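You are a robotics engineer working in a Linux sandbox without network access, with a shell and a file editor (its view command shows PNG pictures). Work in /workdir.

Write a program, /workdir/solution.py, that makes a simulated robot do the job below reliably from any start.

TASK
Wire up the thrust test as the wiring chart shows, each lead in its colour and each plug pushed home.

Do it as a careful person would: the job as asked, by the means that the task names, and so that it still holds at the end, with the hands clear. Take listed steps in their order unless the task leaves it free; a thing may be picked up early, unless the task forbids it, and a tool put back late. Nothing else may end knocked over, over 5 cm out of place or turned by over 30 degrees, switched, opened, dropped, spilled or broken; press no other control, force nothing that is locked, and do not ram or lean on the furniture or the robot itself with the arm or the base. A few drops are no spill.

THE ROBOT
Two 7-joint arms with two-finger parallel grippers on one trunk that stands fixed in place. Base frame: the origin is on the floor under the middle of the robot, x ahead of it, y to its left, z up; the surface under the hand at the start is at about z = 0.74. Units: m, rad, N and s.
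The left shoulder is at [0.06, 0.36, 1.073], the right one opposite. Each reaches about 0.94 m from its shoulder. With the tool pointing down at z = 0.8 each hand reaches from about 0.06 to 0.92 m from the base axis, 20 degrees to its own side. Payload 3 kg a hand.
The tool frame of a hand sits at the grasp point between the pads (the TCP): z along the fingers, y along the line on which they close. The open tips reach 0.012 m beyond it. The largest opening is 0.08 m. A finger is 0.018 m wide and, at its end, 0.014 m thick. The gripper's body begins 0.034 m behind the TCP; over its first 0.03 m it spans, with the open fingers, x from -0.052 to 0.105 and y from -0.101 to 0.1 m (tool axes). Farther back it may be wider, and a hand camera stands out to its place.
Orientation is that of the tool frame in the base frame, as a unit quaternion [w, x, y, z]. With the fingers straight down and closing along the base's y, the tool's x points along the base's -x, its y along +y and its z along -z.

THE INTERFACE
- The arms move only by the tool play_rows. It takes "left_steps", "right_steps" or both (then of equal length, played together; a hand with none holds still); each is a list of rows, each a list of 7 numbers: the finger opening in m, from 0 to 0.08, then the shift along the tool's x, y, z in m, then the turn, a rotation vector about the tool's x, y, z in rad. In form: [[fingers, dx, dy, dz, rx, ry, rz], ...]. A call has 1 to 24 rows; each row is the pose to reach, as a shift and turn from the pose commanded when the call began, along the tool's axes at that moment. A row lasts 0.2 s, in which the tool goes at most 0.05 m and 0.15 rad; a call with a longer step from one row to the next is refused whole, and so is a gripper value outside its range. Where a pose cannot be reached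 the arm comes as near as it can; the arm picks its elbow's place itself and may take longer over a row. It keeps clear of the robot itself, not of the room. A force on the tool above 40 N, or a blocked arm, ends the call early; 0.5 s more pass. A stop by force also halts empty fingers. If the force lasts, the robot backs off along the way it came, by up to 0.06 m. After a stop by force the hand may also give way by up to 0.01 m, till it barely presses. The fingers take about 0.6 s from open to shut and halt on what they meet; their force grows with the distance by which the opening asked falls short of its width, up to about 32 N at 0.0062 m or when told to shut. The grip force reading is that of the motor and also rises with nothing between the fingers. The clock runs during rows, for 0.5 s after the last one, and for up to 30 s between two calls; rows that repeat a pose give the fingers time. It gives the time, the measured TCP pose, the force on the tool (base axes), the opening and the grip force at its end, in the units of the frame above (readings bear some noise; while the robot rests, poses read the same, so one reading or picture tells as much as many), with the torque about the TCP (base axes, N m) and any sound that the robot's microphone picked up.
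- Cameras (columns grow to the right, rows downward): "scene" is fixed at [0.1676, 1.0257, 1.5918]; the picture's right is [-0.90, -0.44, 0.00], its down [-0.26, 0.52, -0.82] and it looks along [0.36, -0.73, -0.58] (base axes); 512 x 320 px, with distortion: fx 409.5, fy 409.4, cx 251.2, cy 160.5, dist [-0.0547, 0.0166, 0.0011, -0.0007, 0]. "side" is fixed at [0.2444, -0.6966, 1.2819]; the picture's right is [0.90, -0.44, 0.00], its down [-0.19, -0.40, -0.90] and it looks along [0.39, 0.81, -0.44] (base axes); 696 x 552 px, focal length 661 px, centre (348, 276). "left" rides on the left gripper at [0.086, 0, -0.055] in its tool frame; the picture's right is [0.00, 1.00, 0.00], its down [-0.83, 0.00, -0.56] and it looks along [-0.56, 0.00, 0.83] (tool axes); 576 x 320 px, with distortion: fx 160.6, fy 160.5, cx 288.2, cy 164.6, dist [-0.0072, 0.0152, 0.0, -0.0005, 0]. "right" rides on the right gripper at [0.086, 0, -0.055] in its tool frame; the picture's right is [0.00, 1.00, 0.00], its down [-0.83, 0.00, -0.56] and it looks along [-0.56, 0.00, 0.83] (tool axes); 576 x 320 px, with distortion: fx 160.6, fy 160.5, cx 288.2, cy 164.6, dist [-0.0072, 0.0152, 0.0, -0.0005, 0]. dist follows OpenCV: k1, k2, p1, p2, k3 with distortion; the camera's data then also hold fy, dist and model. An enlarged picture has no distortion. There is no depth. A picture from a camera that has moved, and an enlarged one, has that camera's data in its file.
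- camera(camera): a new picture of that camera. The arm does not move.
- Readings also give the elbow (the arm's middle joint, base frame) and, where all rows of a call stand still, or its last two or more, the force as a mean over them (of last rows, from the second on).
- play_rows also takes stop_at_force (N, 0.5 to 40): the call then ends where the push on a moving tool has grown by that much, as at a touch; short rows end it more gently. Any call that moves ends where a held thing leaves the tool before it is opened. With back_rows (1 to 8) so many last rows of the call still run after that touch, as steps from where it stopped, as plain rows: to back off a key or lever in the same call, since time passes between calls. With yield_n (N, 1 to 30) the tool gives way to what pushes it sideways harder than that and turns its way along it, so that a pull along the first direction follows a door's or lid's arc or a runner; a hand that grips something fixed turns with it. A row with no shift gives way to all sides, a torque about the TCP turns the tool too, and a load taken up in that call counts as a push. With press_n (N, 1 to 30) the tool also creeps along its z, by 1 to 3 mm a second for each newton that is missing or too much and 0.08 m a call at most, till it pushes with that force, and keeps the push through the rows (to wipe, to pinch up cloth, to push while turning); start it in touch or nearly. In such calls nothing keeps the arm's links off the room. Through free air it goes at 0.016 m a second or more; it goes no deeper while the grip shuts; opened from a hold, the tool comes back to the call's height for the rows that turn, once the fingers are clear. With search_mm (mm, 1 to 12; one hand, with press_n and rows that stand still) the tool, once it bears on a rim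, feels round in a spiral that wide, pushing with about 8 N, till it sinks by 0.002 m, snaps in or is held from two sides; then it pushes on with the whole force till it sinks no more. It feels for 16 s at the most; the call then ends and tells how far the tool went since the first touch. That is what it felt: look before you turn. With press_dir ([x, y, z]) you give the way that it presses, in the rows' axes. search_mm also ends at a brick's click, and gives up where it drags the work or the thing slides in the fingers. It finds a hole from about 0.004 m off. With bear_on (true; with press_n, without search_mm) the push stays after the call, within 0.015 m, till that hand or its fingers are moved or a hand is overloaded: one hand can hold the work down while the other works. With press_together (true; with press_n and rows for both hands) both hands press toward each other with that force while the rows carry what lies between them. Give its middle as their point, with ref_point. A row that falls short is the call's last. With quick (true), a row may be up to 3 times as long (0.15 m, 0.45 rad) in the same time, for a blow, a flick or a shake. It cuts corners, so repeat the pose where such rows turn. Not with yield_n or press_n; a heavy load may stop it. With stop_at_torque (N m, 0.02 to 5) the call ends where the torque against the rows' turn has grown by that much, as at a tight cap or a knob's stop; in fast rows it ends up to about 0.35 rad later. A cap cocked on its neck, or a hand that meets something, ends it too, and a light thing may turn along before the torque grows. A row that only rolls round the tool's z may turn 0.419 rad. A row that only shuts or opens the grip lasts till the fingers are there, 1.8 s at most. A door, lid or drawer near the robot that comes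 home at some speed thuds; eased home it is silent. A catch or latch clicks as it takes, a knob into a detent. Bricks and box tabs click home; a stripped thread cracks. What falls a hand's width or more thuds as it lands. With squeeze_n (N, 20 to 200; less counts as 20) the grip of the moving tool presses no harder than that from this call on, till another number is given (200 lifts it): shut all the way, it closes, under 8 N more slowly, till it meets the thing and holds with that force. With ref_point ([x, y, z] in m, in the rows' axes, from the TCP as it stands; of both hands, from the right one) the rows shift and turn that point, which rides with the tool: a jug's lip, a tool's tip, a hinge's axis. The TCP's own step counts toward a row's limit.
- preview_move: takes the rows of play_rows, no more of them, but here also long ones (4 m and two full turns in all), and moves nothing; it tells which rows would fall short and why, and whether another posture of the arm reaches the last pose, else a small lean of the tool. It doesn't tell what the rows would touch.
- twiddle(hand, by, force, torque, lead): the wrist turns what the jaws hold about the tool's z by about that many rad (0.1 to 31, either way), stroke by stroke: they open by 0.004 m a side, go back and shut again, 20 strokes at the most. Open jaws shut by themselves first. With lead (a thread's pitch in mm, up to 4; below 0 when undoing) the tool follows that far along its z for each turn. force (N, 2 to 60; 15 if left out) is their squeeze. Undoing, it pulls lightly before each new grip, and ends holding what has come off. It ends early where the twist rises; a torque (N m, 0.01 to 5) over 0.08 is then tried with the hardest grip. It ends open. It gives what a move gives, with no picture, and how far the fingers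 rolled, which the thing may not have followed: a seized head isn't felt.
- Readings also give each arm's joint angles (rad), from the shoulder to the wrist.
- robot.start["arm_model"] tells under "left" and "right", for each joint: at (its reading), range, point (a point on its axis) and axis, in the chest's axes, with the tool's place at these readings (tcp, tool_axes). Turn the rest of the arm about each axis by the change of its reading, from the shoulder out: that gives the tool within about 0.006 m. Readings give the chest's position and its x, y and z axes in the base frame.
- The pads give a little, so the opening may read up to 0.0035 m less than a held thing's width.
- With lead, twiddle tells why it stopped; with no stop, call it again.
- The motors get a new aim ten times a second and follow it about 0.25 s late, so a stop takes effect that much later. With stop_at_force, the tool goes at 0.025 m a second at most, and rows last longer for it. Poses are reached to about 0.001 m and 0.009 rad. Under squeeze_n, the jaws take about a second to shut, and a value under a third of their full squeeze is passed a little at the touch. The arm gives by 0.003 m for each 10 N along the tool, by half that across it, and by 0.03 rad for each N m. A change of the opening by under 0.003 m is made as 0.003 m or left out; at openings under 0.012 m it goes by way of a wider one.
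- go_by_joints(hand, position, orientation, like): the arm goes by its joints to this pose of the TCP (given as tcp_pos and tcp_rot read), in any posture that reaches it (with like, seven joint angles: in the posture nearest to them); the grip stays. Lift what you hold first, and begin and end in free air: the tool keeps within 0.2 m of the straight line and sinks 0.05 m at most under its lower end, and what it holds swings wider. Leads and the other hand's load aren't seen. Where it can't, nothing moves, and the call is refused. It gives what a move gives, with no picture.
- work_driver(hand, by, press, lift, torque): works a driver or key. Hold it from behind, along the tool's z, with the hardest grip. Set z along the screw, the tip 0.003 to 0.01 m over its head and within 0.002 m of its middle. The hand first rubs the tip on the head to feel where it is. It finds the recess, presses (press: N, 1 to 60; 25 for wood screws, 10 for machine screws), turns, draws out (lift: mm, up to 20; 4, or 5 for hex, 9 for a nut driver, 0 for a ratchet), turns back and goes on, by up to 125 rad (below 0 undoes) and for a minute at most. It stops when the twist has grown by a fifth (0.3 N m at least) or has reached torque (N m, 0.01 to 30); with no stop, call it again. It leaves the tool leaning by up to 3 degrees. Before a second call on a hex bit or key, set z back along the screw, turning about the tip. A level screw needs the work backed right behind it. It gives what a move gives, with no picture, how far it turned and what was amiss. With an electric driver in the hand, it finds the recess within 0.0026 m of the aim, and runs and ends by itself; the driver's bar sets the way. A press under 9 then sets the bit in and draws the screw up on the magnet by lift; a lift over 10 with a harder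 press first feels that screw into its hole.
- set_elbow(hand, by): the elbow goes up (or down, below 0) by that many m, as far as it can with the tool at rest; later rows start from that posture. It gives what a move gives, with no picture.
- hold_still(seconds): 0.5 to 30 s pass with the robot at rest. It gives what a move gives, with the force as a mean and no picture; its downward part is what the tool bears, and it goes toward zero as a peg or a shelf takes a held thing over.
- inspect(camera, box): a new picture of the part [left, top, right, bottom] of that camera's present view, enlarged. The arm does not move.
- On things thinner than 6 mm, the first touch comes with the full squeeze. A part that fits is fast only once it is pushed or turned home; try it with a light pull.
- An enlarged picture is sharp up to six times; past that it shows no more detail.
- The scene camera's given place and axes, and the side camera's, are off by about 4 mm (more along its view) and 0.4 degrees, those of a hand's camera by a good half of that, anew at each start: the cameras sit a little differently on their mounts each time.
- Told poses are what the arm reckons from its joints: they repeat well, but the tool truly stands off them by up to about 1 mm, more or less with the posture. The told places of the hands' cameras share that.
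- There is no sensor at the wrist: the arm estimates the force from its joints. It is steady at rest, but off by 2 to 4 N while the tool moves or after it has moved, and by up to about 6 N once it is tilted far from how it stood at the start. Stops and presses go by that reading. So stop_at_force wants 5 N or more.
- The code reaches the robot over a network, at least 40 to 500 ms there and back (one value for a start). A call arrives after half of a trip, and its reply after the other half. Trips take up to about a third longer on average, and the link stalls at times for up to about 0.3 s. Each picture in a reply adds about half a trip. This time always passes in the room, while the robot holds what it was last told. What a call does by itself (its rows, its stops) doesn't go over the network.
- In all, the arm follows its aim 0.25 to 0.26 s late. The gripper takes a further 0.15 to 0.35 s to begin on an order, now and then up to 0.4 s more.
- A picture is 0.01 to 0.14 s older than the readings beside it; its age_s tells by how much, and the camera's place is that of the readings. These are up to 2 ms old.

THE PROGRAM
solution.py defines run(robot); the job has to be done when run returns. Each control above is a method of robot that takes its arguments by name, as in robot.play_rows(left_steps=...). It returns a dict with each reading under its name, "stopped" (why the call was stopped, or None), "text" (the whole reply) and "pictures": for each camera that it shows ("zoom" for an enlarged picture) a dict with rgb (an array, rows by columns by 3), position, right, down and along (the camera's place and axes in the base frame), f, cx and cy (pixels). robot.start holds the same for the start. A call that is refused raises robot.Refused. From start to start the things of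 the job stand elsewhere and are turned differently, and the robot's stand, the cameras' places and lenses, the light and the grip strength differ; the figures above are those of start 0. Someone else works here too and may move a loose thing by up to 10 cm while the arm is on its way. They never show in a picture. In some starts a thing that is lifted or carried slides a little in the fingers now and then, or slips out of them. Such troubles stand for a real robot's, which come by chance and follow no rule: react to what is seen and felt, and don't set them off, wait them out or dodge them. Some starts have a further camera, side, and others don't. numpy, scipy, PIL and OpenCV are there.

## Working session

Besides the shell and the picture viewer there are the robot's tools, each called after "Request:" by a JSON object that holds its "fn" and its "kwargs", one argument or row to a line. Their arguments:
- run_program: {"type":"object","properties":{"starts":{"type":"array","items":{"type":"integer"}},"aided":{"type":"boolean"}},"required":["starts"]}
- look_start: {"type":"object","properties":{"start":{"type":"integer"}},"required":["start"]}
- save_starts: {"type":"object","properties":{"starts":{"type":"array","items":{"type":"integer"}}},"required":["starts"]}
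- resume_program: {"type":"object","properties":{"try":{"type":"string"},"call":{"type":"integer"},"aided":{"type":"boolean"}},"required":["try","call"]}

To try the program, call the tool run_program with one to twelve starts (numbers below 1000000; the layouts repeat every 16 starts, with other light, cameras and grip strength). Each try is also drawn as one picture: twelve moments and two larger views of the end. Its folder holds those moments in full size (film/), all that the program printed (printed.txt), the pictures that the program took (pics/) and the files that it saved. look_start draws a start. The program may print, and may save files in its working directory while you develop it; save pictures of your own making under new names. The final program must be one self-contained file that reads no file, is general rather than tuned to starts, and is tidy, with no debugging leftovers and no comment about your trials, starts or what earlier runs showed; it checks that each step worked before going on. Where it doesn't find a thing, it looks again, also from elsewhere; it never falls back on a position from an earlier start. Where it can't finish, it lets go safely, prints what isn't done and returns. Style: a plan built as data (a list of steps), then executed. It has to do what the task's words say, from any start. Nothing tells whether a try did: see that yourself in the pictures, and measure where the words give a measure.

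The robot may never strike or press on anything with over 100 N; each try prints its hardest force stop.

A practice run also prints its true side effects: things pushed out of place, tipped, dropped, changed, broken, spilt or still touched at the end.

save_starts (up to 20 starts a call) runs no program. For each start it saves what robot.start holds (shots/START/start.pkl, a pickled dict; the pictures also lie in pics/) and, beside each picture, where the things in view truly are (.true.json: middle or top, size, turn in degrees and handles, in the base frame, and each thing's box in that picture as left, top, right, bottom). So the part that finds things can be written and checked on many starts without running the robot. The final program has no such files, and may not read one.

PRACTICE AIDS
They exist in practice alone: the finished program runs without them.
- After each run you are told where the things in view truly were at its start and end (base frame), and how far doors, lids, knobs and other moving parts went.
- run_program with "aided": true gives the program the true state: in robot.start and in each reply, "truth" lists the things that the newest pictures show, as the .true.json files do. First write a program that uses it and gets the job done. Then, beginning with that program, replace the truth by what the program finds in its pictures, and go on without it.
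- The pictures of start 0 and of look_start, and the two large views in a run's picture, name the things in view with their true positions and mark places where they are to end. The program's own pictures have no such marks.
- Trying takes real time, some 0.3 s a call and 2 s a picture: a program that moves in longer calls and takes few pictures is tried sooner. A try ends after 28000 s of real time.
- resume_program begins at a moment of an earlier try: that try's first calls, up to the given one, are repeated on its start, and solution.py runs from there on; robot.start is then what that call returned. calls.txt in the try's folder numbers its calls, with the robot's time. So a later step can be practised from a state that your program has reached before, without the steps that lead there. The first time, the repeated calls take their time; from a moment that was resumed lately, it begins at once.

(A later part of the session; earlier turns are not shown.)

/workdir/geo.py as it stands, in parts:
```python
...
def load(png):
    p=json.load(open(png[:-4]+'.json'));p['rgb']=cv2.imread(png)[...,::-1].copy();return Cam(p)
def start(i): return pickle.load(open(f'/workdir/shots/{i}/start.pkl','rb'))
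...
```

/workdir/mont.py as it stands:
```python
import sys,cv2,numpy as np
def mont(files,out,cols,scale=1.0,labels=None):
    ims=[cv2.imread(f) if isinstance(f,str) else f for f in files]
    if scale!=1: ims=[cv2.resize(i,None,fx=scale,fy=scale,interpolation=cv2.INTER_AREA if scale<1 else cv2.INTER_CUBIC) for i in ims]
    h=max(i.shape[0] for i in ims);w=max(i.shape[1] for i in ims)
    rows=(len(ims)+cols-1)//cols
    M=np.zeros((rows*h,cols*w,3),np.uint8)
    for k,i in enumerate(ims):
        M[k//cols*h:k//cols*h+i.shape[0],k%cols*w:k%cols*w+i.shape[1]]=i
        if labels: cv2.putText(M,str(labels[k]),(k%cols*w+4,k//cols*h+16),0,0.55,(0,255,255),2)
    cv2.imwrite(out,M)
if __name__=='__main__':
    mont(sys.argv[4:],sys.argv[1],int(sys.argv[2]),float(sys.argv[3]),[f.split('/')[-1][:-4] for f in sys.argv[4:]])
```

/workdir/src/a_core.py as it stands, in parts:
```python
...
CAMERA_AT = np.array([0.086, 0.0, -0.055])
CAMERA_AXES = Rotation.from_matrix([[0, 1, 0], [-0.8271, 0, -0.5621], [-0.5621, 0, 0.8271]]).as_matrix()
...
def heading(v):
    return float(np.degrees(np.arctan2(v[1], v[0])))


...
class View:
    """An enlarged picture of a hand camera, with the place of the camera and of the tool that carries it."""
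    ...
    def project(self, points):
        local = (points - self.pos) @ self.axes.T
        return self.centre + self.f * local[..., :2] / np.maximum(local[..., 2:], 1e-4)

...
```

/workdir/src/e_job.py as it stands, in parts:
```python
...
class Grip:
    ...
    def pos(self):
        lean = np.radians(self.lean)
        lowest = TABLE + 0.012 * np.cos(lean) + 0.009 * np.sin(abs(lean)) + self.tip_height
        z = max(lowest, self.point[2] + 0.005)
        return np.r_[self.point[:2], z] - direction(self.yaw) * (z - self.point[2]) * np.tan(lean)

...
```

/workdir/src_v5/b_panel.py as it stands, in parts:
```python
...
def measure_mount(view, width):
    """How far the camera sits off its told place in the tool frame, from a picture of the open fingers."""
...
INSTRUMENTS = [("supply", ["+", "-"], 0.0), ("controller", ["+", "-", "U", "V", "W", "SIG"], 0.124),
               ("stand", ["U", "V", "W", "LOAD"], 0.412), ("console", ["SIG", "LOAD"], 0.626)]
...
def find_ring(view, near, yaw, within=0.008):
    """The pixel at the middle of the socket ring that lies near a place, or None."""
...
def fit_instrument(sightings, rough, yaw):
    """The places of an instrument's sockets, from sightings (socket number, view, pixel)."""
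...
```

```bash
cd /workdir && cat src/b_panel.py; cat t51.py t50.py t39.py spy.py devrun.py dev.py build.sh ed.py
```

```text
# ---------------------------------------------------------------- the camera's mount

# The seam between a dark pad and its light finger in the tool frame, y counted from the pad's face.
PAD_SEAM = np.array([(0.0094, 0.0092, 0.0071), (0.0094, 0.0092, -0.0068),
                     (0.0094, 0.0078, -0.0068), (-0.0086, 0.0078, -0.0068)])


def peak_offsets(profiles, offsets):
    """For each row of profiles: the offset of its highest value, between the samples, and that value."""
    best = np.clip(np.argmax(profiles, 1), 1, profiles.shape[1] - 2)
    a, b, c = (profiles[np.arange(len(best)), best + k] for k in (-1, 0, 1))
    between = np.clip((a - c) / np.minimum(2 * (a - 2 * b + c), -1e-9), -1, 1)
    return offsets[best] + between * (offsets[1] - offsets[0]), b


def measure_mount(view, width):
    """How far the camera sits off its told place in the tool frame, from a picture of the open fingers."""
    grey = cv2.GaussianBlur(view.rgb.mean(2), (0, 0), 1.0)
    points, normals = [], []
    for sign in (1, -1):
        seam = (PAD_SEAM + Y * width / 2) * [1, sign, 1] @ view.tool_rot.T + view.tool_pos
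        for a, b, shares in zip(seam, seam[1:], (np.linspace(0.1, 0.85, 14), [0.5], np.linspace(0.12, 0.85, 14))):
            du, dv = unit(view.project(b) - view.project(a))
            points += [a + (b - a) * share for share in shares]
            normals += [np.array([dv, -du]) * sign] * len(shares)
    points, normals = np.array(points), np.array(normals)

    def seen(error):
        return view.project(points - (error @ view.tool_rot.T)[..., None, :])

    grid = np.mgrid[-12:13, -8:9, -10:11].reshape(3, -1).T * 0.001
    uv = seen(grid)
    contrast = np.log((sample(grey, uv + 3 * normals) + 10) / (sample(grey, uv - 3 * normals) + 10))
    error = grid[np.argmax(np.minimum(contrast, 1.0).mean(1))]
    offsets = np.arange(-5, 5.1, 0.5)
    for _ in range(3):
        uv = seen(error)
        profiles = sample(grey, uv[:, None] + offsets[:, None] * normals[:, None])
        edges = uv + peak_offsets(np.gradient(profiles, axis=1), offsets)[0][:, None] * normals
        fit = least_squares(lambda e: np.sum((seen(e) - edges) * normals, 1), error,
                            x_scale=1e-3, loss="soft_l1", f_scale=0.4)
        error = fit.x
    if np.mean(np.abs(fit.fun) < 1.0) < 0.8:
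        raise Setback("the fingers' seams were not seen clearly")
    return error


# ---------------------------------------------------------------- the sockets

# Each instrument with its sockets from left to right, and the way from the first socket of all to its first.
INSTRUMENTS = [("supply", ["+", "-"], 0.0), ("controller", ["+", "-", "U", "V", "W", "SIG"], 0.124),
               ("stand", ["U", "V", "W", "LOAD"], 0.412), ("console", ["SIG", "LOAD"], 0.626)]
SOCKET_PITCH = 0.043
SOCKET_HEIGHT = 0.04
RING_RADIUS = 0.01
SOCKETS = [f"{name} {label}" for name, labels, _ in INSTRUMENTS for label in labels]
SOCKET_WAY = np.array([way + k * SOCKET_PITCH for _, labels, way in INSTRUMENTS for k in range(len(labels))])


def ring_likeness(grey, radius):
    """How well the edges around each pixel follow a circle of that radius."""
    grey = cv2.GaussianBlur(grey, (0, 0), 0.8)
    gx, gy = cv2.Sobel(grey, -1, 1, 0) / 8, cv2.Sobel(grey, -1, 0, 1) / 8
    power = gx * gx + gy * gy + 4
    reach = int(radius * 1.3) + 1
    v, u = np.mgrid[-reach:reach + 1, -reach:reach + 1]
    band = np.exp(-((np.hypot(u, v) - radius) / (0.09 * radius)) ** 2)
    turn = 2 * np.arctan2(v, u)
    return (cv2.filter2D((gx * gx - gy * gy) / power, -1, np.float32(band * np.cos(turn)))
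            + cv2.filter2D(2 * gx * gy / power, -1, np.float32(band * np.sin(turn)))) / band.sum()


def find_socket_row(views):
    """The rough places of all sockets and the heading in which a plug goes in, from views of the whole row."""
    xs, top, res, columns = np.arange(0.62, 0.94, 0.004), 0.7, 0.001, 1300
    likeness = np.zeros((len(xs), columns))
    for view in views:
        for k, x in enumerate(xs):
            rgb, shown = view.rectify(np.array([x, top, TABLE + SOCKET_HEIGHT + 16 * res]),
                                      -Y * res, -Z * res, columns, 33)
            found = ring_likeness(rgb.mean(2), RING_RADIUS / res) * shown.all(0)
            likeness[k] = np.maximum(likeness[k], found[15:18].max(0))
    likeness = ndimage.maximum_filter(likeness, (3, 9))
    way = SOCKET_WAY - SOCKET_WAY.mean()
    best = (0.0,)
    for yaw in np.arange(-12, 12.1, 0.5):
        rows = np.round(way * np.sin(np.radians(yaw)) / 0.004).astype(int)
        cols = np.round(way * np.cos(np.radians(yaw)) / res).astype(int)
        total = sum(ndimage.shift(likeness, (-r, -c), order=0) for r, c in zip(rows, cols))
        total = ndimage.uniform_filter(total, (3, 9)) / len(way)
        k, column = np.unravel_index(np.argmax(total), total.shape)
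        best = max(best, (total[k, column], yaw, xs[k], top - column * res))
    if best[0] < 0.36:
        raise Setback("the row of sockets was not found")
    _, yaw, x, y = best
    return np.array([x, y, TABLE + SOCKET_HEIGHT]) + way[:, None] * direction(yaw - 90), yaw


def find_ring(view, near, yaw, within=0.008):
    """The pixel at the middle of the socket ring that lies near a place, or None."""
    res, across = 0.0004, direction(yaw - 90)
    half = int((RING_RADIUS * 1.4 + within) / res)
    origin = near + (Z - across) * half * res
    rgb, shown = view.rectify(origin, across * res, -Z * res, 2 * half + 1, 2 * half + 1)
    grey = rgb.mean(2)
    edge = half - int(within / res)
    likeness = ring_likeness(grey, 0.96 * RING_RADIUS / res)[edge:-edge, edge:-edge]
    middle = np.array(np.unravel_index(np.argmax(likeness), likeness.shape)[::-1], float) + edge
    angles = np.linspace(0, 2 * np.pi, 72, endpoint=False)
    spokes = np.stack([np.cos(angles), np.sin(angles)], 1)
    radii = RING_RADIUS / res + np.arange(-4, 4.1, 0.25)
    grey = cv2.GaussianBlur(grey, (0, 0), 0.8)
    for _ in range(2):
        uv = middle + spokes[:, None] * radii[:, None]
        rim, strength = peak_offsets(-np.gradient(sample(grey, uv), 0.25, axis=1), radii)
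        fit = least_squares(lambda p: p[0] + spokes @ p[1:] - rim, [np.median(rim), 0, 0], loss="cauchy", f_scale=0.3)
        middle += fit.x[1:]
    good = (np.abs(fit.fun) < 0.7) & (strength > 2) & (sample(np.float32(shown), uv[:, -1]) > 0.99)
    if good.mean() < 0.7 or abs(fit.x[0] * res / RING_RADIUS - 1) > 0.1:
        return None
    return view.project(origin + (middle[0] * across - middle[1] * Z) * res)


def fit_instrument(sightings, rough, yaw):
    """The places of an instrument's sockets, from sightings (socket number, view, pixel)."""
    way = (np.arange(len(rough)) - (len(rough) - 1) / 2) * SOCKET_PITCH

    def places(p):
        return p[:3] + way[:, None] * direction(p[3] - 90)

    def misfit(p):
        errors = [(view.project(places(p)[k]) - uv) * np.linalg.norm(p[:3] - view.pos) / view.f / 0.0002
                  for k, view, uv in sightings]
        return np.concatenate([*errors, [(p[3] - yaw) / 0.5]])

    if len({k for k, _, _ in sightings}) < 2 or len(sightings) < 3:
        raise Setback("too few sockets were seen")
    fit = least_squares(misfit, [*rough.mean(0), yaw], x_scale=[1e-3, 1e-3, 1e-3, 1], loss="soft_l1")
    if np.median(np.abs(fit.fun)) > 2.5:
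        raise Setback("the sockets' pictures do not agree")
    return places(fit.x)


# ---------------------------------------------------------------- the chart

# Logarithms of red over green and of blue over green, and of the brightness against white paper.
WIRE_TINTS = {"red": (1.45, 0.0, -0.95), "black": (0.0, 0.0, -1.9), "yellow": (0.2, -1.2, -0.35),
              "green": (-0.95, -0.65, -0.95), "blue": (-0.65, 0.75, -0.85), "white": (0.0, 0.0, -0.05),
              "grey": (0.0, 0.05, -0.5)}
COLOURS = list(WIRE_TINTS)


def tint(rgb):
    log = np.log(np.asarray(rgb) + 8)
    return np.stack([log[..., 0] - log[..., 1], log[..., 2] - log[..., 1], np.log(np.mean(rgb, -1) + 8)], -1)


def find_terminals(grey):
    """The chart's row of white terminal dots from left to right (the camera is upside down)."""
    least_light = cv2.GaussianBlur(grey, (0, 0), 0.7)
    best = (0.0,)
    for radius in np.arange(3.5, 8.1, 0.5):
        v, u = np.mgrid[:grey.shape[0], :grey.shape[1]]
        pixels = np.stack([u, v], -1).astype(np.float32)

        def around(share, degrees):
            return np.array([sample(least_light, pixels + direction(a)[:2] * radius * share) for a in degrees])

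        inside = np.minimum(around(0.65, range(0, 360, 45)).min(0), least_light)
        score = cv2.GaussianBlur(inside - around(1.4, range(-30, 211, 30)).max(0), (0, 0), 0.8)
        v, u = np.nonzero((score == ndimage.maximum_filter(score, 9)) & (score > 12))
        dots, weights = np.stack([u, v], 1).astype(float), score[v, u]
        for a in dots:
            for b in dots[dots[:, 0] > a[0] + 20 * radius]:
                along = unit(b - a)
                near = np.nonzero(np.abs((dots - a) @ [-along[1], along[0]]) < 2.0)[0]
                near = near[np.argsort(-weights[near])[:len(SOCKETS)]]
                if len(near) == len(SOCKETS) and weights[near].sum() > best[0]:
                    best = (weights[near].sum(), dots[near][np.argsort(-dots[near, 0])])
    if not best[0]:
        raise Setback("the chart's terminals were not found")
    return best[1]


def read_chart(view):
    """For each colour, the numbers of the two sockets that the chart joins with it."""
    dots = find_terminals(view.rgb.min(2))
    gaps = np.linalg.norm(np.diff(dots, axis=0), axis=1)
    pitch = np.median(gaps)
    between_instruments = np.diff(SOCKET_WAY) > 1.2 * SOCKET_PITCH
    if np.any((gaps > 1.3 * pitch) != between_instruments):
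        raise Setback("the chart's terminals do not match the instruments")
    across = unit(dots[0] - dots[-1])
    down = np.array([across[1], -across[0]])
    stems = dots[:, None] + down * pitch * np.linspace(0.8, 1.25, 7)[:, None]
    paper = np.percentile(sample(view.rgb, stems + across * pitch / 2).reshape(-1, 3), 70, axis=0)
    strips = tint(np.median(sample(view.rgb, stems[:, :, None] + across * np.linspace(-0.8, 0.8, 5)[:, None]), (1, 2)))
    cost = np.linalg.norm((strips - tint(paper))[:, None] - np.repeat(list(WIRE_TINTS.values()), 2, 0), axis=2)
    terminals, wires = linear_sum_assignment(cost)
    chosen = cost[:, wires]
    swapped = chosen + chosen.T - np.diag(chosen)[:, None] - np.diag(chosen)
    if swapped[wires[:, None] // 2 != wires // 2].min() < 0.1:
        raise Setback("the chart's colours were not clear")
    return {colour: tuple(int(t) for t in terminals[wires // 2 == k]) for k, colour in enumerate(COLOURS)}


from dev import *
d,a,b=sys.argv[1],int(sys.argv[2]),int(sys.argv[3])
log,calls,_=pickle.load(open('runs/'+d+'/log.pkl','rb'))
ev=[(c['n'],c) for c in calls]+[(l['n'],l) for l in log]
for n,e in sorted(ev,key=lambda x:x[0]):
    if a<=n<=b:
        if 'pic' in e: v=View(e['pic'],np.zeros(3));print(n,'look',v.tool_pos.round(4),Rotation.from_matrix(v.tool_rot).as_euler('ZYX',degrees=True).round(2))
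        else:
            side=e['args'].get('hand') or ('left' if 'left_steps' in e['args'] else 'right')
            w,x,y,z=e['reply'][side+'_tcp_rot']
            print(n,e['name'],np.round(e['args'].get(side+'_steps',[[0]])[-1],4),e['args'].get('position'),'->',e['reply'][side+'_tcp_pos'],Rotation.from_quat([x,y,z,w]).as_euler('ZYX',degrees=True).round(2))
# the descents of take(): how far above the aim did the hand end?
import pickle,sys,numpy as np,re
from scipy.spatial.transform import Rotation as R
for d in sys.argv[1:]:
    calls=pickle.load(open(d+'/log.pkl','rb'))[1]
    bad={int(m[1]) for l in open(d+'/notes.txt') for m in [re.match(r'\[(\d+) .*met something on its way down',l)] if m}
    for p,c in zip(calls,calls[1:]):
        if c['n'] in bad:
            side='left' if 'left_steps' in c['args'] else 'right';rows=c['args'][side+'_steps']
            w,x,y,z=p['reply'][side+'_tcp_rot'];rot=R.from_quat([x,y,z,w]).as_matrix()
            aim=np.array(p['reply'][side+'_tcp_pos'])+rot@rows[-1][1:4];r=c['reply']
            print(d[5:],c['n'],side,'open %.3f'%rows[0][0],'aim',aim.round(4),'off',((np.array(r[side+'_tcp_pos'])-aim)*1000).round(1),np.round(r[side+'_ft_force']),str(r['stopped'])[:60],'yaw %.0f'%np.degrees(np.arctan2(-rot[1,0],-rot[0,0])))
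# the middle picture of each survey in a run, between two calls
from dev import *
ims=[];lab=[]
for a in sys.argv[1:]:
    d,lo,hi=a.split(':')
    log=pickle.load(open('runs/'+d+'/log.pkl','rb'))[0]
    L=[l for l in log if 'survey' in l['stack']][1::3]
    for l in L:
        if int(lo)<=l['n']<=int(hi): ims.append(l['pic']['rgb'][::-1,::-1]);lab.append('%s %d'%(d[4:],l['n']))
show(ims[:35],5,0.66,lab)

# ---- development logging
import pickle,time
LIMIT=4500
class Spy:
    def __init__(s,r): s.r=r;s.start=r.start;s.Refused=r.Refused;s.truth=[];s.log=[];s.calls=[];s.tag='';s.last=r.start;s.n=0;s.fh=open('looks.pkl','wb')
    def __getattr__(s,n):
        f=getattr(s.r,n)
        def g(**k):
            if s.last['clock']>LIMIT: raise TimeoutError('dev limit')
            s.n+=1
            o=f(**k)
            if 'clock' in o: s.last=o
            import sys
            fr=sys._getframe(1);st=[]
            while fr and len(st)<8:
                st.append(fr.f_code.co_name);fr=fr.f_back
            if n=='inspect':
                s.truth=o.get('truth',[])
                pickle.dump(dict(n=s.n,tag=s.tag,stack=st,side=k['camera'],pic=o['pictures']['zoom'],truth=s.truth,width=s.last.get(k['camera']+'_grip_width')),s.fh);s.fh.flush()
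            else: s.calls.append(dict(n=s.n,name=n,stack=st,args=k,reply={a:b for a,b in o.items() if a not in('pictures','truth')}))
            return o
        return g
real_run=run
def run(robot):
    spy=Spy(robot);J=[]
    init=Job.__init__
    def init2(s,r): init(s,r);J.append(s)
    Job.__init__=init2
    import builtins
    p=builtins.print;lines=[]
    builtins.print=lambda *a,**k:lines.append('[%d %.0fs] '%(spy.n,spy.last['clock'])+' '.join(map(str,a)))
    try: real_run(spy)
    except TimeoutError: print('dev limit reached')
    finally:
        builtins.print=p
        open('notes.txt','w').write('\n'.join(lines)+'\n')
        p(len(lines),'lines;',sum('Setback' in l for l in lines),'retries;',lines[-1] if lines else '')
        pickle.dump((spy.log,spy.calls,J[0].bench.__dict__ if J[0].bench else None),open('log.pkl','wb'))
import glob,pickle,json,sys,time
exec(''.join(open(f).read() for f in sorted(glob.glob('/workdir/src/[a-y]_*.py'))))
from mont import mont
np.set_printoptions(precision=4,suppress=True,linewidth=200)
def show(ims,cols,scale=1,labels=None,out='/workdir/v/a.png'): mont([np.ascontiguousarray(np.clip(i,0,255).astype(np.uint8)[...,::-1]) for i in ims],out,cols,scale,labels)
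def loadview(png,err=np.zeros(3)):
    p=json.load(open(png[:-4]+'.json'));p['rgb']=cv2.imread(png)[...,::-1].copy();return View(p,err)
from types import SimpleNamespace as NS
DRAW=dict(red=(255,40,40),yellow=(255,230,0),green=(0,220,0),blue=(60,90,255),black=(150,60,200),pale=(255,255,255))
def loadrun(d):
    log,calls,extra=pickle.load(open(d+'/log.pkl','rb'));hands={}
    for l in log:
        if l['side'] not in hands and (l['tag']=='finger' or 'calibrate' in l['stack']):
            e=measure_mount(View(l['pic'],np.zeros(3)),l['width']);hands[l['side']]=(e,finger_white(View(l['pic'],e),l['width']))
    B=Bench(np.array(extra['sockets']),extra['yaw'])
    def sight(l):
        e,w=hands[l['side']];return Sight(View(l['pic'],e),NS(width=l['width'],white=w),B)
    return log,calls,B,sight
def mapimg(S,k=1.5):
    im=sum(S.maps[c][...,None]*np.array(DRAW[c]) for c in KINDS)+(~S.seen)[...,None]*40
    return cv2.resize(np.clip(im,0,255).astype(np.uint8),None,fx=k,fy=k)
def drawlead(im,S,plugs,traces,k=1.5):
    q=lambda p:tuple(int(v) for v in (S.cells(p)+0.5)*k)
    for p in plugs: cv2.arrowedLine(im,q(p.behind(BODY)),q(p.behind(-PIN)),(0,255,255),1,tipLength=0.2)
    for t in traces:
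        for p in t[::2]: cv2.circle(im,q(p),1 if p[2]<0.748 else 2,(0,0,0) if p[2]<0.748 else (255,128,0),-1)
def trueplugs(truth):
    return [(t['name'].split()[0],np.array(t['centre'])-direction(t['yaw']+90,90-t['tilt'])*(0.004 if t['size'][2]>0.054 else 0.002),t['yaw']+90,t['tilt']) for t in truth if t['name'].endswith('plug')]
cd /workdir
if [ $# -gt 0 ]; then cat src/[a-y]_*.py "$@" > solution.py; else cat src/[a-y]_*.py | grep -v '# dev$' > solution.py; fi
python3 -m py_compile solution.py
def sub(f,a,b):
    s=open(f).read();assert s.count(a)==1,(f,a,s.count(a));open(f,'w').write(s.replace(a,b))
def between(f,a,b,new):
    s=open(f).read();i=s.index(a);j=s.index(b,i);open(f,'w').write(s[:i]+new+s[j:])
A,B,C,D,E=['src/'+n+'.py' for n in('a_core','b_panel','c_leads','d_bench','e_job')]
```

```bash
cd /workdir && cat > t52.py <<'E'
from dev import *
import os
for d in sorted(glob.glob('shots/*/start.pkl'),key=lambda s:int(s.split('/')[1]))[:40]:
    s=pickle.load(open(d,'rb'));o=d.split('/')[1]
    for side in('left','right'):
        p=s['pictures'][side];w,x,y,z=s[side+'_tcp_rot'];R=Rotation.from_quat([x,y,z,w]).as_matrix()
        m=R.T@(np.array(p['position'])-s[side+'_tcp_pos']);A=np.array([p['right'],p['down'],p['along']])@R
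        o+=' | %s %s'%(((m-CAMERA_AT)*1000).round(1),np.degrees(Rotation.from_matrix(A.T@CAMERA_AXES).as_rotvec()).round(2))
    print(o)
print({k:v for k,v in p.items() if k!='rgb'},s['right_tcp_rot'],s['right_tcp_pos'])
E
python3 t52.py; python3 t51.py 020_start58 1 30 | cut -c1-260
```

```text
0 | [-0.1 -0.2  0.4] [0.11 0.01 0.07] | [-1.3 -0.2  1.3] [ 0.13 -0.    0.01]
1 | [-0.9  0.   0.1] [ 0.04 -0.05  0.01] | [0.3 0.5 1.1] [ 0.01 -0.03 -0.07]
2 | [-0.4  0.2  0.1] [-0.06 -0.07 -0.  ] | [ 0.4 -0.1  1.2] [-0.02 -0.05  0.04]
3 | [-0.7  0.3  0.5] [-0.06 -0.04  0.04] | [ 0.3 -0.1  1. ] [-0.06  0.    0.04]
4 | [-0.5 -0.1  0.5] [ 0.09 -0.06 -0.  ] | [-0.2  0.9  1.2] [ 0.08 -0.11  0.03]
5 | [-0.3 -0.3  0.3] [-0.01 -0.02 -0.01] | [-0.9  0.6  0.9] [-0.06 -0.02  0.05]
6 | [-0.6  0.4  0.1] [ 0.08  0.03 -0.03] | [ 0.4 -0.3  1.1] [ 0.04 -0.01 -0.01]
7 | [-0.9  0.1 -0.1] [-0.02 -0.02 -0.08] | [ 0.1 -0.3  1.1] [-0.02 -0.04  0.  ]
8 | [-0.2  0.3  0.1] [-0.02  0.01  0.06] | [-0.2 -0.5  1. ] [-0.06 -0.02  0.06]
9 | [-0.1 -0.3  0.1] [-0.03  0.01  0.01] | [-0.9  0.6  1.2] [-0.04  0.03 -0.02]
10 | [-0.6  0.   0.1] [0.01 0.08 0.05] | [ 0.2 -0.1  0.7] [0.06 0.08 0.12]
11 | [ 0.2 -0.3  0.5] [ 0.03 -0.02 -0.1 ] | [-1.2  0.1  0.9] [ 0.   -0.02 -0.07]
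12 | [-0.1 -0.2  0.3] [-0.06  0.05  0.  ] | [-1.1 -0.3  1.2] [-0.06  0.04  0.03]
13 | [-0.6  0.3  0.1] [ 0.02 -0.07  0.05] | [ 0.3 -0.3  1.2] [ 0.   -0.09 -0.01]
14 | [-0.5 -0.4  0.3] [ 0.07 -0.02  0.01] | [0.1 0.8 1.1] [0.08 0.   0.09]
15 | [-0.8  0.1  0.3] [ 0.04 -0.03  0.1 ] | [0.4 0.  1.1] [ 0.01 -0.02  0.  ]
{'position': array([ 0.4719, -0.2467,  1.1913]), 'right': array([ 0.0021,  1.    , -0.0001]), 'down': array([ 0.8269, -0.0016,  0.5624]), 'along': array([ 0.5624, -0.0013, -0.8269]), 'f': 160.6, 'cx': 288.2, 'cy': 164.6, 'fy': 160.5, 'dist': array([-0.0072,  0.0152,  0.    , -0.0005,  0.    ]), 'model': 'radial', 'age_s': 0.096} [0.0, 0.001, 1.0, 0.0] [0.5583, -0.2469, 1.1374]
1 go_by_joints [0] [0.42, 0.5, 1.05] -> [0.4207, 0.4992, 1.0501] [ 179.89   -0.11 -180.  ]
2 go_by_joints [0] [0.55, -0.25, 1.0] -> [0.5498, -0.2498, 0.9998] [-179.89   -9.76 -179.89]
3 look [ 0.5479 -0.2497  0.9981] [-179.78   -9.76 -179.93]
4 go_by_joints [0] [0.42, -0.5, 1.05] -> [0.4201, -0.5003, 1.0497] [179.89  -0.   179.66]
5 go_by_joints [0] [0.55, 0.25, 1.0] -> [0.55, 0.2509, 0.9996] [-179.86  -10.1   179.76]
6 look [0.5506 0.2514 0.9993] [-179.8   -10.17  179.8 ]
7 go_by_joints [0] [0.55, 0.25, 0.9299999999999999] -> [0.5497, 0.2497, 0.9302] [179.85  24.82 179.85]
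8 look [0.5508 0.2498 0.9301] [179.91  24.77 179.89]
9 look [0.5508 0.2498 0.9301] [179.92  24.78 179.91]
10 go_by_joints [0] [0.42, 0.5, 1.05] -> [0.4196, 0.4998, 1.0499] [ 179.89    0.34 -179.77]
11 go_by_joints [0] [0.55, -0.15000000000000002, 0.9299999999999999] -> [0.5498, -0.1497, 0.9297] [-179.97   24.82 -179.88]
12 look [ 0.5491 -0.1495  0.9278] [-180.     24.88 -179.94]
13 look [ 0.5492 -0.1498  0.9279] [ 179.98   24.88 -179.95]
14 go_by_joints [0] [0.684521508882567, 0.019241777325906022, 0.9299999999999999] -> [0.6842, 0.0196, 0.9297] [178.92  25.07 179.88]
15 play_rows [ 0.08    0.0356 -0.0005  0.0769  0.0015  0.0012 -0.0013] None -> [0.6849, 0.019, 0.8455] [ 179.     24.96 -179.75]
16 look [0.684  0.0187 0.8432] [ 179.01   24.89 -179.87]
17 play_rows [ 0.08   -0.0012 -0.0575 -0.0013 -0.0021 -0.0019  0.0002] None -> [0.6839, -0.039, 0.8466] [ 179.07   24.96 -179.97]
18 look [ 0.6832 -0.0385  0.845 ] [179.04  25.   179.96]
19 play_rows [ 0.08   -0.0003 -0.0582  0.0001  0.0011  0.0001  0.0007] None -> [0.6833, -0.0969, 0.8468] [179.16  25.07 179.93]
20 look [ 0.6823 -0.0969  0.845 ] [179.02  25.02 179.93]
21 play_rows [ 0.08   -0.0002 -0.0579  0.      0.0015  0.0004  0.0004] None -> [0.6833, -0.1541, 0.8471] [179.16  24.96 179.93]
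22 look [ 0.6826 -0.1545  0.8451] [179.05  25.   179.95]
23 play_rows [ 0.08    0.0011 -0.0582 -0.0004  0.0012  0.0001  0.0007] None -> [0.6804, -0.2129, 0.8478] [179.04  25.07 179.9 ]
24 look [ 0.6799 -0.2133  0.8457] [179.01  25.   179.93]
25 play_rows [ 0.08   -0.0002 -0.0574  0.0008  0.0012 -0.      0.0001] None -> [0.68, -0.2694, 0.8467] [ 179.07   25.07 -179.97]
26 look [ 0.6792 -0.2702  0.8443] [ 179.05   25.03 -179.89]
27 play_rows [ 0.08   -0.0362 -0.0001 -0.0776  0.      0.      0.    ] None -> [0.68, -0.2705, 0.9324] [ 179.09   24.96 -179.85]
28 go_by_joints [0] [0.42, -0.5, 1.05] -> [0.4198, -0.5002, 1.05] [180.     0.11 179.89]
29 go_by_joints [0] [0.6898892591440736, 0.35819972210345763, 0.9299999999999999] -> [0.6901, 0.3576, 0.9301] [ 179.07   24.71 -179.97]
30 play_rows [ 0.08    0.0358  0.0006  0.0772 -0.     -0.0051  0.0011] None -> [0.69, 0.3581, 0.8455] [179.04  25.65 179.9 ]
```

```bash
cd /workdir && cat > t53.py <<'E'
from dev import *
for d in sys.argv[1:]:
    log,calls,_=pickle.load(open('runs/'+d+'/log.pkl','rb'))
    C={c['n']:c for c in calls}
    for side in('left','right'):
        T=[];Bs=[];Y_=[];A=[]
        for l in log:
            c=C.get(l['n']-1)
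            if l['side']==side and c:
                v=View(l['pic'],np.zeros(3));w,x,y,z=c['reply'][side+'_tcp_rot'];R=Rotation.from_quat([x,y,z,w]).as_matrix()
                o=v.tool_pos-c['reply'][side+'_tcp_pos'];Bs.append(o*1000);T.append(v.tool_rot.T@o*1000);Y_.append(heading(-R[:,0]))
                A.append(np.degrees(Rotation.from_matrix(R.T@v.tool_rot).as_rotvec()))
        T,Bs,Y_=map(np.array,(T,Bs,Y_));far=np.abs(Y_)>50
        print(d,side,len(T),'tool',T.mean(0).round(2),T.std(0).round(2),'base',Bs.mean(0).round(2),Bs.std(0).round(2),'| turned',far.sum(),T[far].mean(0).round(2),Bs[far].mean(0).round(2),'rot',np.mean(A,0).round(2),np.std(A,0).round(2))
E
python3 t53.py 020_start58 020_start68 020_start47 020_start37 020_start49 020_start61 2>&1 | grep -v Warn
```

```text
020_start58 left 167 tool [-0.62  0.28  0.45] [0.33 0.45 0.31] base [ 0.62  0.28 -0.42] [0.34 0.45 0.33] | turned 6 [-0.44  0.04  0.53] [ 0.16  0.32 -0.53] rot [-0.01  0.05 -0.04] [0.08 0.09 0.07]
020_start58 right 555 tool [1.21 0.14 1.88] [0.42 0.42 0.37] base [-1.3   0.2  -1.81] [0.46 0.41 0.34] | turned 60 [ 0.55 -0.03  1.88] [-0.58  0.18 -1.88] rot [ 0.    0.04 -0.04] [0.08 0.08 0.06]
020_start68 left 95 tool [-0.63 -0.14  0.29] [0.31 0.41 0.48] base [ 0.65 -0.14 -0.26] [0.29 0.42 0.48] | turned 6 [-0.31 -0.08  0.25] [ 0.29 -0.26 -0.25] rot [ 0.06 -0.07  0.09] [0.08 0.06 0.06]
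020_start68 right 134 tool [-0.01 -0.02  0.96] [0.34 0.46 0.51] base [-0.06 -0.01 -0.97] [0.31 0.45 0.52] | turned 8 [-0.25 -0.11  1.05] [-0.33  0.11 -1.05] rot [ 0.07 -0.07  0.1 ] [0.08 0.08 0.07]
020_start47 left 107 tool [-0.35 -0.26  0.38] [0.3  0.41 0.34] base [ 0.34 -0.3  -0.35] [0.29 0.42 0.35] | turned 6 [-0.57  0.03  0.39] [ 0.13 -0.69 -0.34] rot [ 0.04  0.01 -0.06] [0.07 0.06 0.06]
020_start47 right 122 tool [-0.76  0.44  1.07] [0.47 0.43 0.43] base [ 0.75  0.47 -1.08] [0.37 0.42 0.49] | turned 8 [-0.42  0.11  1.08] [ 0.35  0.48 -1.08] rot [ 0.05  0.   -0.05] [0.06 0.07 0.06]
020_start37 left 115 tool [-0.52 -0.3   0.35] [0.27 0.38 0.3 ] base [ 0.51 -0.33 -0.32] [0.27 0.36 0.33] | turned 8 [-0.39  0.16  0.35] [ 0.14 -0.41 -0.31] rot [ 0.04  0.01 -0.05] [0.07 0.05 0.07]
020_start37 right 116 tool [-0.4   0.66  1.15] [0.38 0.33 0.37] base [ 0.43  0.67 -1.16] [0.28 0.34 0.4 ] | turned 6 [-0.2   0.39  1.22] [ 0.2   0.48 -1.22] rot [ 0.04 -0.   -0.05] [0.06 0.07 0.06]
020_start49 left 159 tool [-0.71 -0.11  0.36] [0.3  0.38 0.42] base [ 0.68 -0.14 -0.34] [0.31 0.39 0.45] | turned 10 [-0.47  0.09  0.53] [ 0.22 -0.28 -0.45] rot [-0.01 -0.01 -0.02] [0.06 0.07 0.07]
020_start49 right 128 tool [-0.12  0.66  1.15] [0.41 0.47 0.45] base [ 0.13  0.68 -1.17] [0.29 0.46 0.47] | turned 2 [ 0.34 -0.16  1.28] [-0.14  0.35 -1.28] rot [ 0.02 -0.01 -0.03] [0.07 0.07 0.08]
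020_start61 left 159 tool [-0.64 -0.07  0.32] [0.29 0.35 0.36] base [ 0.63 -0.12 -0.3 ] [0.27 0.36 0.39] | turned 12 [-0.45  0.17  0.31] [ 0.26 -0.47 -0.22] rot [ 0.02 -0.01 -0.03] [0.07 0.07 0.06]
020_start61 right 64 tool [-0.1   0.52  1.01] [0.28 0.41 0.42] base [ 0.1   0.53 -1.  ] [0.32 0.4  0.42] | turned 2 [ 0.08 -0.26  1.14] [-0.26  0.05 -1.15] rot [ 0.03 -0.02 -0.04] [0.08 0.07 0.06]
```

```bash
cd /workdir && cat > t54.py <<'E'
from dev import *
for d in sys.argv[1:]:
    log,calls,ex=pickle.load(open('runs/'+d+'/log.pkl','rb'))
    s=np.array(ex['sockets']);print(d,'z',((s[[0,2,8,12],2]-0.78)*1000).round(1),'x',s[[0,2,8,12],0].round(4))
    for side in('left','right'):
        l=next(l for l in log if l['side']==side);print('   ',side,(measure_mount(View(l['pic'],np.zeros(3)),l['width'])*1000).round(1),end='')
    print()
E
python3 t54.py 020_start58 020_start68 020_start47 020_start37 020_start49 020_start61 019_start50 019_start52 019_start43 019_start45 2>&1 | grep -v Warn; grep -E "touch|search|push" runs/020_start58/notes.txt | head -60
```

```text
020_start58 z [ 0.5  0.1 -0.1 -1.7] x [0.7596 0.7599 0.7609 0.7585]
    left [-2.8  1.7  3.3]    right [-4.4 -2.1  0.9]
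020_start68 z [-0.6 -0.7 -0.5 -1. ] x [0.8101 0.8104 0.8092 0.8098]
    left [ 4.3 -3.2 -1.7]    right [ 1.4  1.1 -0.1]
020_start47 z [ 0.6  0.7  0.4 -1.1] x [0.8101 0.8099 0.8102 0.8113]
    left [ 3.   0.7 -3.7]    right [0.6 0.2 0.2]
020_start37 z [ 0.1  0.   0.1 -1. ] x [0.8103 0.8107 0.8095 0.8089]
    left [0.6 0.8 0.9]    right [ 1.2  1.  -1.2]
020_start49 z [ 0.4  0.6  0.6 -0.7] x [0.7602 0.7607 0.7604 0.7594]
    left [ 1.   1.4 -5.2]    right [-0.7 -0.2 -1.1]
020_start61 z [ 0.6 -0.  -0.2 -0.4] x [0.7594 0.7601 0.7597 0.7604]
    left [-0.   2.9 -0.9]    right [ 2.   0.1 -4.1]
019_start50 z [-0.2 -0.1 -0.3 -0. ] x [0.8094 0.8092 0.8094 0.8092]
    left [-3.8 -0.1  4.8]    right [ 0.7 -0.6 -2.9]
019_start52 z [ 0.2 -0.1 -1.7 -1.2] x [0.809  0.8097 0.8096 0.8083]
    left [ 2.  -1.1 -1.4]    right [ 0.1 -0.3 -3.1]
019_start43 z [-0.4 -0.1  0.4 -0.3] x [0.7623 0.7606 0.7595 0.7599]
    left [-2.7  1.8  4.4]    right [ 1.8 -1.1  3.5]
019_start45 z [ 0.4  0.4  0.5 -0.4] x [0.7594 0.7595 0.7591 0.7587]
    left [ 0.1  0.1 -1. ]    right [-2.8  3.5 -1.8]
[324 555s]    touch 4.5 [ 1. -0. -1.] 
[325 558s]    push -0.0 [-9.  1.  1.] snap False
[326 559s]    push -0.1 [-15.   0.   2.] snap False
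[569 1087s]    touch 5.5 [ 1. -2. -3.] 
[570 1090s]    push 1.2 [-10.   1.   0.] snap False
[571 1092s]    push -1.1 [-26.   5.   3.] snap False
[657 1312s]    touch 7.3 [ 0. -2. -3.] 
[658 1314s]    push 5.7 [-3. -2. -1.]  True
[659 1317s]    push 0.2 [-17.   2.   5.] snap False
[660 1320s]    push -5.4 [-28.   6.   5.] snap False
[826 1689s]    touch 5.8 [ 2.  0. -1.] 
[827 1691s]    push 3.8 [-16.  -3.   3.]  False
[828 1694s]    push -1.5 [-27.  -4.   6.] snap False
[872 1784s]    touch 11.0 [-2. -1. -3.] 
[873 1787s]    search [ 4.4  0.4 -0.6] [-3. -2. -0.]  True
[874 1789s]    push 2.1 [-18.   1.   4.]  False
[875 1792s]    push -0.9 [-33.   4.   7.] snap False
[906 1860s]    touch 12.3 [ 2. -1. -4.] 
[907 1878s]    search [ 5.6  0.9 -1.8] [-8.  3. -5.]  False
[908 1880s]    push 1.5 [-20.   4.  -2.] snap False
[909 1882s]    push -3.4 [-28.   6.  -2.] snap False
[954 1978s]    touch 11.5 [3. 0. 0.] 
[955 1995s]    search [ 5.2  0.1 -4. ] [-5. -1.  0.]  False
[956 1998s]    push 1.5 [-17.  -3.  -2.]  False
[957 2000s]    push -1.8 [-27.  -5.   0.] snap False
[981 2052s]    touch 7.4 [-1. -0.  0.] 
[982 2055s]    push 2.4 [-18.   2.   4.]  False
[983 2057s]    push 0.1 [-33.   4.   9.] snap False
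[1026 2143s]    touch 7.3 [-1. -1. -1.] 
[1027 2146s]    push 5.0 [-1.  0. -1.]  True
[1028 2149s]    push 1.0 [-20.   0.   4.] snap False
[1029 2152s]    push -3.8 [-32.   0.   5.] snap False
[1079 2287s]    touch 17.2 [ 1. -2. -1.] 
[1080 2290s]    search [ 5.   0.2 -0.5] [-2. -1. -0.]  True
[1081 2293s]    push 1.8 [-16.   1.   4.] snap False
[1082 2295s]    push -0.2 [-32.   1.   6.] snap False
[1126 2383s]    touch 7.9 [-2. -1. -2.] 
[1127 2386s]    push 3.4 [-2. -1. -1.]  True
[1128 2388s]    push -0.3 [-19.  -2.   2.] snap False
[1129 2391s]    push -3.8 [-30.  -2.   6.] snap False
[1159 2460s]    touch 6.9 [-0. -0. -2.] 
[1160 2463s]    push 2.5 [-15.  -2.   3.]  False
[1161 2466s]    push -1.5 [-26.  -3.   4.] snap False
[1206 2564s]    touch 6.3 [-2.  0. -1.] 
[1207 2567s]    push 1.0 [-10.   0.   3.] snap False
[1208 2569s]    push -0.9 [-23.   3.   5.] snap False
[1440 2887s]    touch 5.1 [1. 0. 0.] 
[1441 2890s]    push 3.1 [-16.  -1.   2.]  False
[1442 2892s]    push -1.6 [-27.  -2.   2.]  False
[1443 2894s]    push -7.4 [-27.   0.   1.]  False
[1456 2919s]    push 5.4 [ 1. -0.  2.]  True
[1457 2922s]    push 4.7 [ 0. -0.  1.]  True
[1458 2926s]    push 1.7 [-27.  -0.   0.]  False
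[1471 2949s]    push 5.5 [ 0. -2. -2.]  True
[1472 2951s]    push 5.0 [ 1. -1. -1.]  True
[1473 2955s]    push 1.9 [-31.  -3.   2.]  False
[1486 2980s]    push 4.2 [ 1. -0.  2.]  True
[1487 2983s]    push 4.2 [-3. -1.  3.]  True
[1488 2986s]    push 0.2 [-28.  -3.   4.]  False
[1501 3009s]    push 4.0 [ 1.  0. -1.]  True
```

Request:
{"fn": "save_starts", "kwargs": {
  "starts": [58,68,47,37,49,61]
}}

```text
shots/58: start.pkl, pics/000_scene.true.json, pics/000_right.true.json, pics/000_left.true.json, pics/000_side.true.json
shots/68: start.pkl, pics/000_scene.true.json, pics/000_right.true.json, pics/000_left.true.json, pics/000_side.true.json
shots/47: start.pkl, pics/000_scene.true.json, pics/000_right.true.json, pics/000_left.true.json, pics/000_side.true.json
shots/37: start.pkl, pics/000_scene.true.json, pics/000_right.true.json, pics/000_left.true.json, pics/000_side.true.json
shots/49: start.pkl, pics/000_scene.true.json, pics/000_right.true.json, pics/000_left.true.json, pics/000_side.true.json
shots/61: start.pkl, pics/000_scene.true.json, pics/000_right.true.json, pics/000_left.true.json, pics/000_side.true.json
```

```bash
cd /workdir && grep -n "inspect" runs/020_start58/calls.txt | head -3; head -12 runs/020_start58/calls.txt | cut -c1-300; grep -n "lean .* hold" runs/020_start58/notes.txt | head -8;  grep -n "lean .* hold" runs/020_start68/notes.txt | head -14
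```

```text
3:3 4.2 s inspect
6:6 9.3 s inspect
8:8 12.7 s inspect
1 2.4 s go_by_joints
2 4.0 s go_by_joints
3 4.2 s inspect
4 6.4 s go_by_joints
5 9.1 s go_by_joints
6 9.3 s inspect
7 12.5 s go_by_joints
8 12.7 s inspect
9 13.1 s inspect
10 15.7 s go_by_joints
11 18.6 s go_by_joints
12 18.8 s inspect
50:[321 545s]    lean 22.8 hold [-15.3   0.   16.9] fingers 3.4
112:[566 1076s]    lean 21.8 hold [-15.9   0.   15.2] fingers 6.7
139:[654 1301s]    lean 26.0 hold [-16.    0.   14.8] fingers 6.6
184:[823 1678s]    lean 25.4 hold [-15.2   0.   17. ] fingers 8.0
193:[869 1774s]    lean 22.2 hold [-15.8   0.   15.5] fingers 9.5
200:[903 1850s]    lean 22.9 hold [-16.1   0.   14.9] fingers 7.6
210:[951 1969s]    lean 23.1 hold [-15.5   0.   16.4] fingers 7.2
217:[978 2041s]    lean 23.5 hold [-15.9   0.   15.2] fingers 10.4
15:[199 337s]    lean 22.3 hold [-15.5   0.   16.3] fingers 8.7
26:[244 422s]    lean 29.5 hold [-15.5   0.   15.9] fingers 7.9
39:[307 588s]    lean 19.0 hold [-15.8   0.   15.4] fingers 7.9
52:[366 696s]    lean 22.2 hold [-15.6   0.   16.1] fingers 7.8
59:[413 787s]    lean 22.1 hold [-16.   0.  15.] fingers 8.4
68:[459 880s]    lean 22.0 hold [-15.7   0.   15.9] fingers 7.0
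75:[493 958s]    lean 22.7 hold [-15.8   0.   15.5] fingers 7.0
86:[542 1069s]    lean 22.9 hold [-15.2   0.   17.1] fingers 8.5
94:[570 1146s]    lean 23.3 hold [-15.7   0.   15.7] fingers 7.1
102:[597 1220s]    lean 23.7 hold [-15.7   0.   15.9] fingers 7.4
109:[629 1287s]    lean 23.1 hold [-16.    0.   14.9] fingers 7.5
115:[655 1344s]    lean 25.7 hold [-16.1   0.   14.8] fingers 7.1
121:[687 1417s]    lean 16.4 hold [-16.1   0.   14.7] fingers 8.5
131:[735 1518s]    lean 23.0 hold [-15.6   0.   16.1] fingers 7.0
```

```bash
cd /workdir; python3 t52.py | tail -7; cat > t55.py <<'E'
# is the told pose or the picture's pose the steadier one? fit the sockets with either
from dev import *
for d in sys.argv[1:]:
    log,calls,ex=pickle.load(open('runs/'+d+'/log.pkl','rb'));C={c['n']:c for c in calls};S=np.array(ex['sockets']);yaw=ex['yaw']
    for side in('left','right'):
        l=next(l for l in log if l['side']==side);e=measure_mount(View(l['pic'],np.zeros(3)),l['width'])
        L=[l for l in log if l['side']==side and 'measure_sockets' in l['stack']]
        V=[View(l['pic'],e) for l in L]
        sg=[(k,v,find_ring(v,s,yaw)) for v in V for k,s in enumerate(S) if abs(s[1]-v.pos[1])<0.11];sg=[s for s in sg if s[2] is not None]
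        out=[]
        for mode in(0,1):
            if mode:
                for v,l in zip(V,L): v.pos=v.pos-v.tool_pos+np.array(C[l['n']-1]['reply'][side+'_tcp_pos'])
            first=0;res=[]
            for _,labels,_ in INSTRUMENTS:
                own=range(first,first+len(labels));q=[(k-first,v,p) for k,v,p in sg if k in own];first+=len(labels)
                if len(q)>3:
                    try: P=fit_instrument(q,S[own],yaw)
                    except Setback: continue
                    res+=[(v.project(P[k])-p)*np.linalg.norm(P[k]-v.pos)/v.f*1000 for k,v,p in q]
            out.append(np.sqrt(np.mean(np.square(res))).round(2))
        print(d,side,out)
E
python3 t55.py 020_start58 020_start68 020_start47 020_start37
```

```text
37 | [-0.5 -0.6  0. ] [ 0.08 -0.   -0.1 ] | [-0.3  0.9  0.9] [ 0.06  0.   -0.05]
47 | [-0.3 -0.6  0.4] [ 0.02 -0.02 -0.14] | [-0.8  0.6  1.2] [ 0.06 -0.01 -0.1 ]
49 | [-0.6 -0.1  0.4] [-0.01 -0.02 -0.06] | [-0.1  0.8  1.2] [-0.01 -0.03  0.  ]
58 | [-0.9  0.   0.5] [-0.05  0.03 -0.02] | [1.2 0.2 1.9] [-0.03  0.07 -0.03]
61 | [-0.7 -0.3  0.4] [ 0.   -0.01 -0.12] | [-0.3  0.3  0.8] [ 0.   -0.04 -0.02]
68 | [-0.5 -0.1  0.4] [ 0.07 -0.11  0.08] | [0.2 0.1 1.1] [ 0.09 -0.03  0.06]
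{'position': array([ 0.3996, -0.2975,  1.1564]), 'right': array([ 0.001 ,  1.    , -0.0015]), 'down': array([ 0.8268, -0.    ,  0.5625]), 'along': array([ 0.5625, -0.0018, -0.8268]), 'f': 160.6, 'cx': 288.2, 'cy': 164.6, 'fy': 160.5, 'dist': array([-0.0072,  0.0152,  0.    , -0.0005,  0.    ]), 'model': 'radial', 'age_s': 0.12} [0.0, 0.0, 1.0, 0.0] [0.4858, -0.2976, 1.1025]
020_start58 left [np.float64(0.16), np.float64(0.59)]
020_start58 right [np.float64(0.11), np.float64(0.24)]
020_start68 left [np.float64(0.26), np.float64(0.29)]
020_start68 right [np.float64(0.31), np.float64(0.27)]
020_start47 left [np.float64(0.14), np.float64(0.5)]
020_start47 right [np.float64(0.16), np.float64(0.37)]
020_start37 left [np.float64(0.27), np.float64(0.22)]
020_start37 right [np.float64(0.18), np.float64(0.25)]
```

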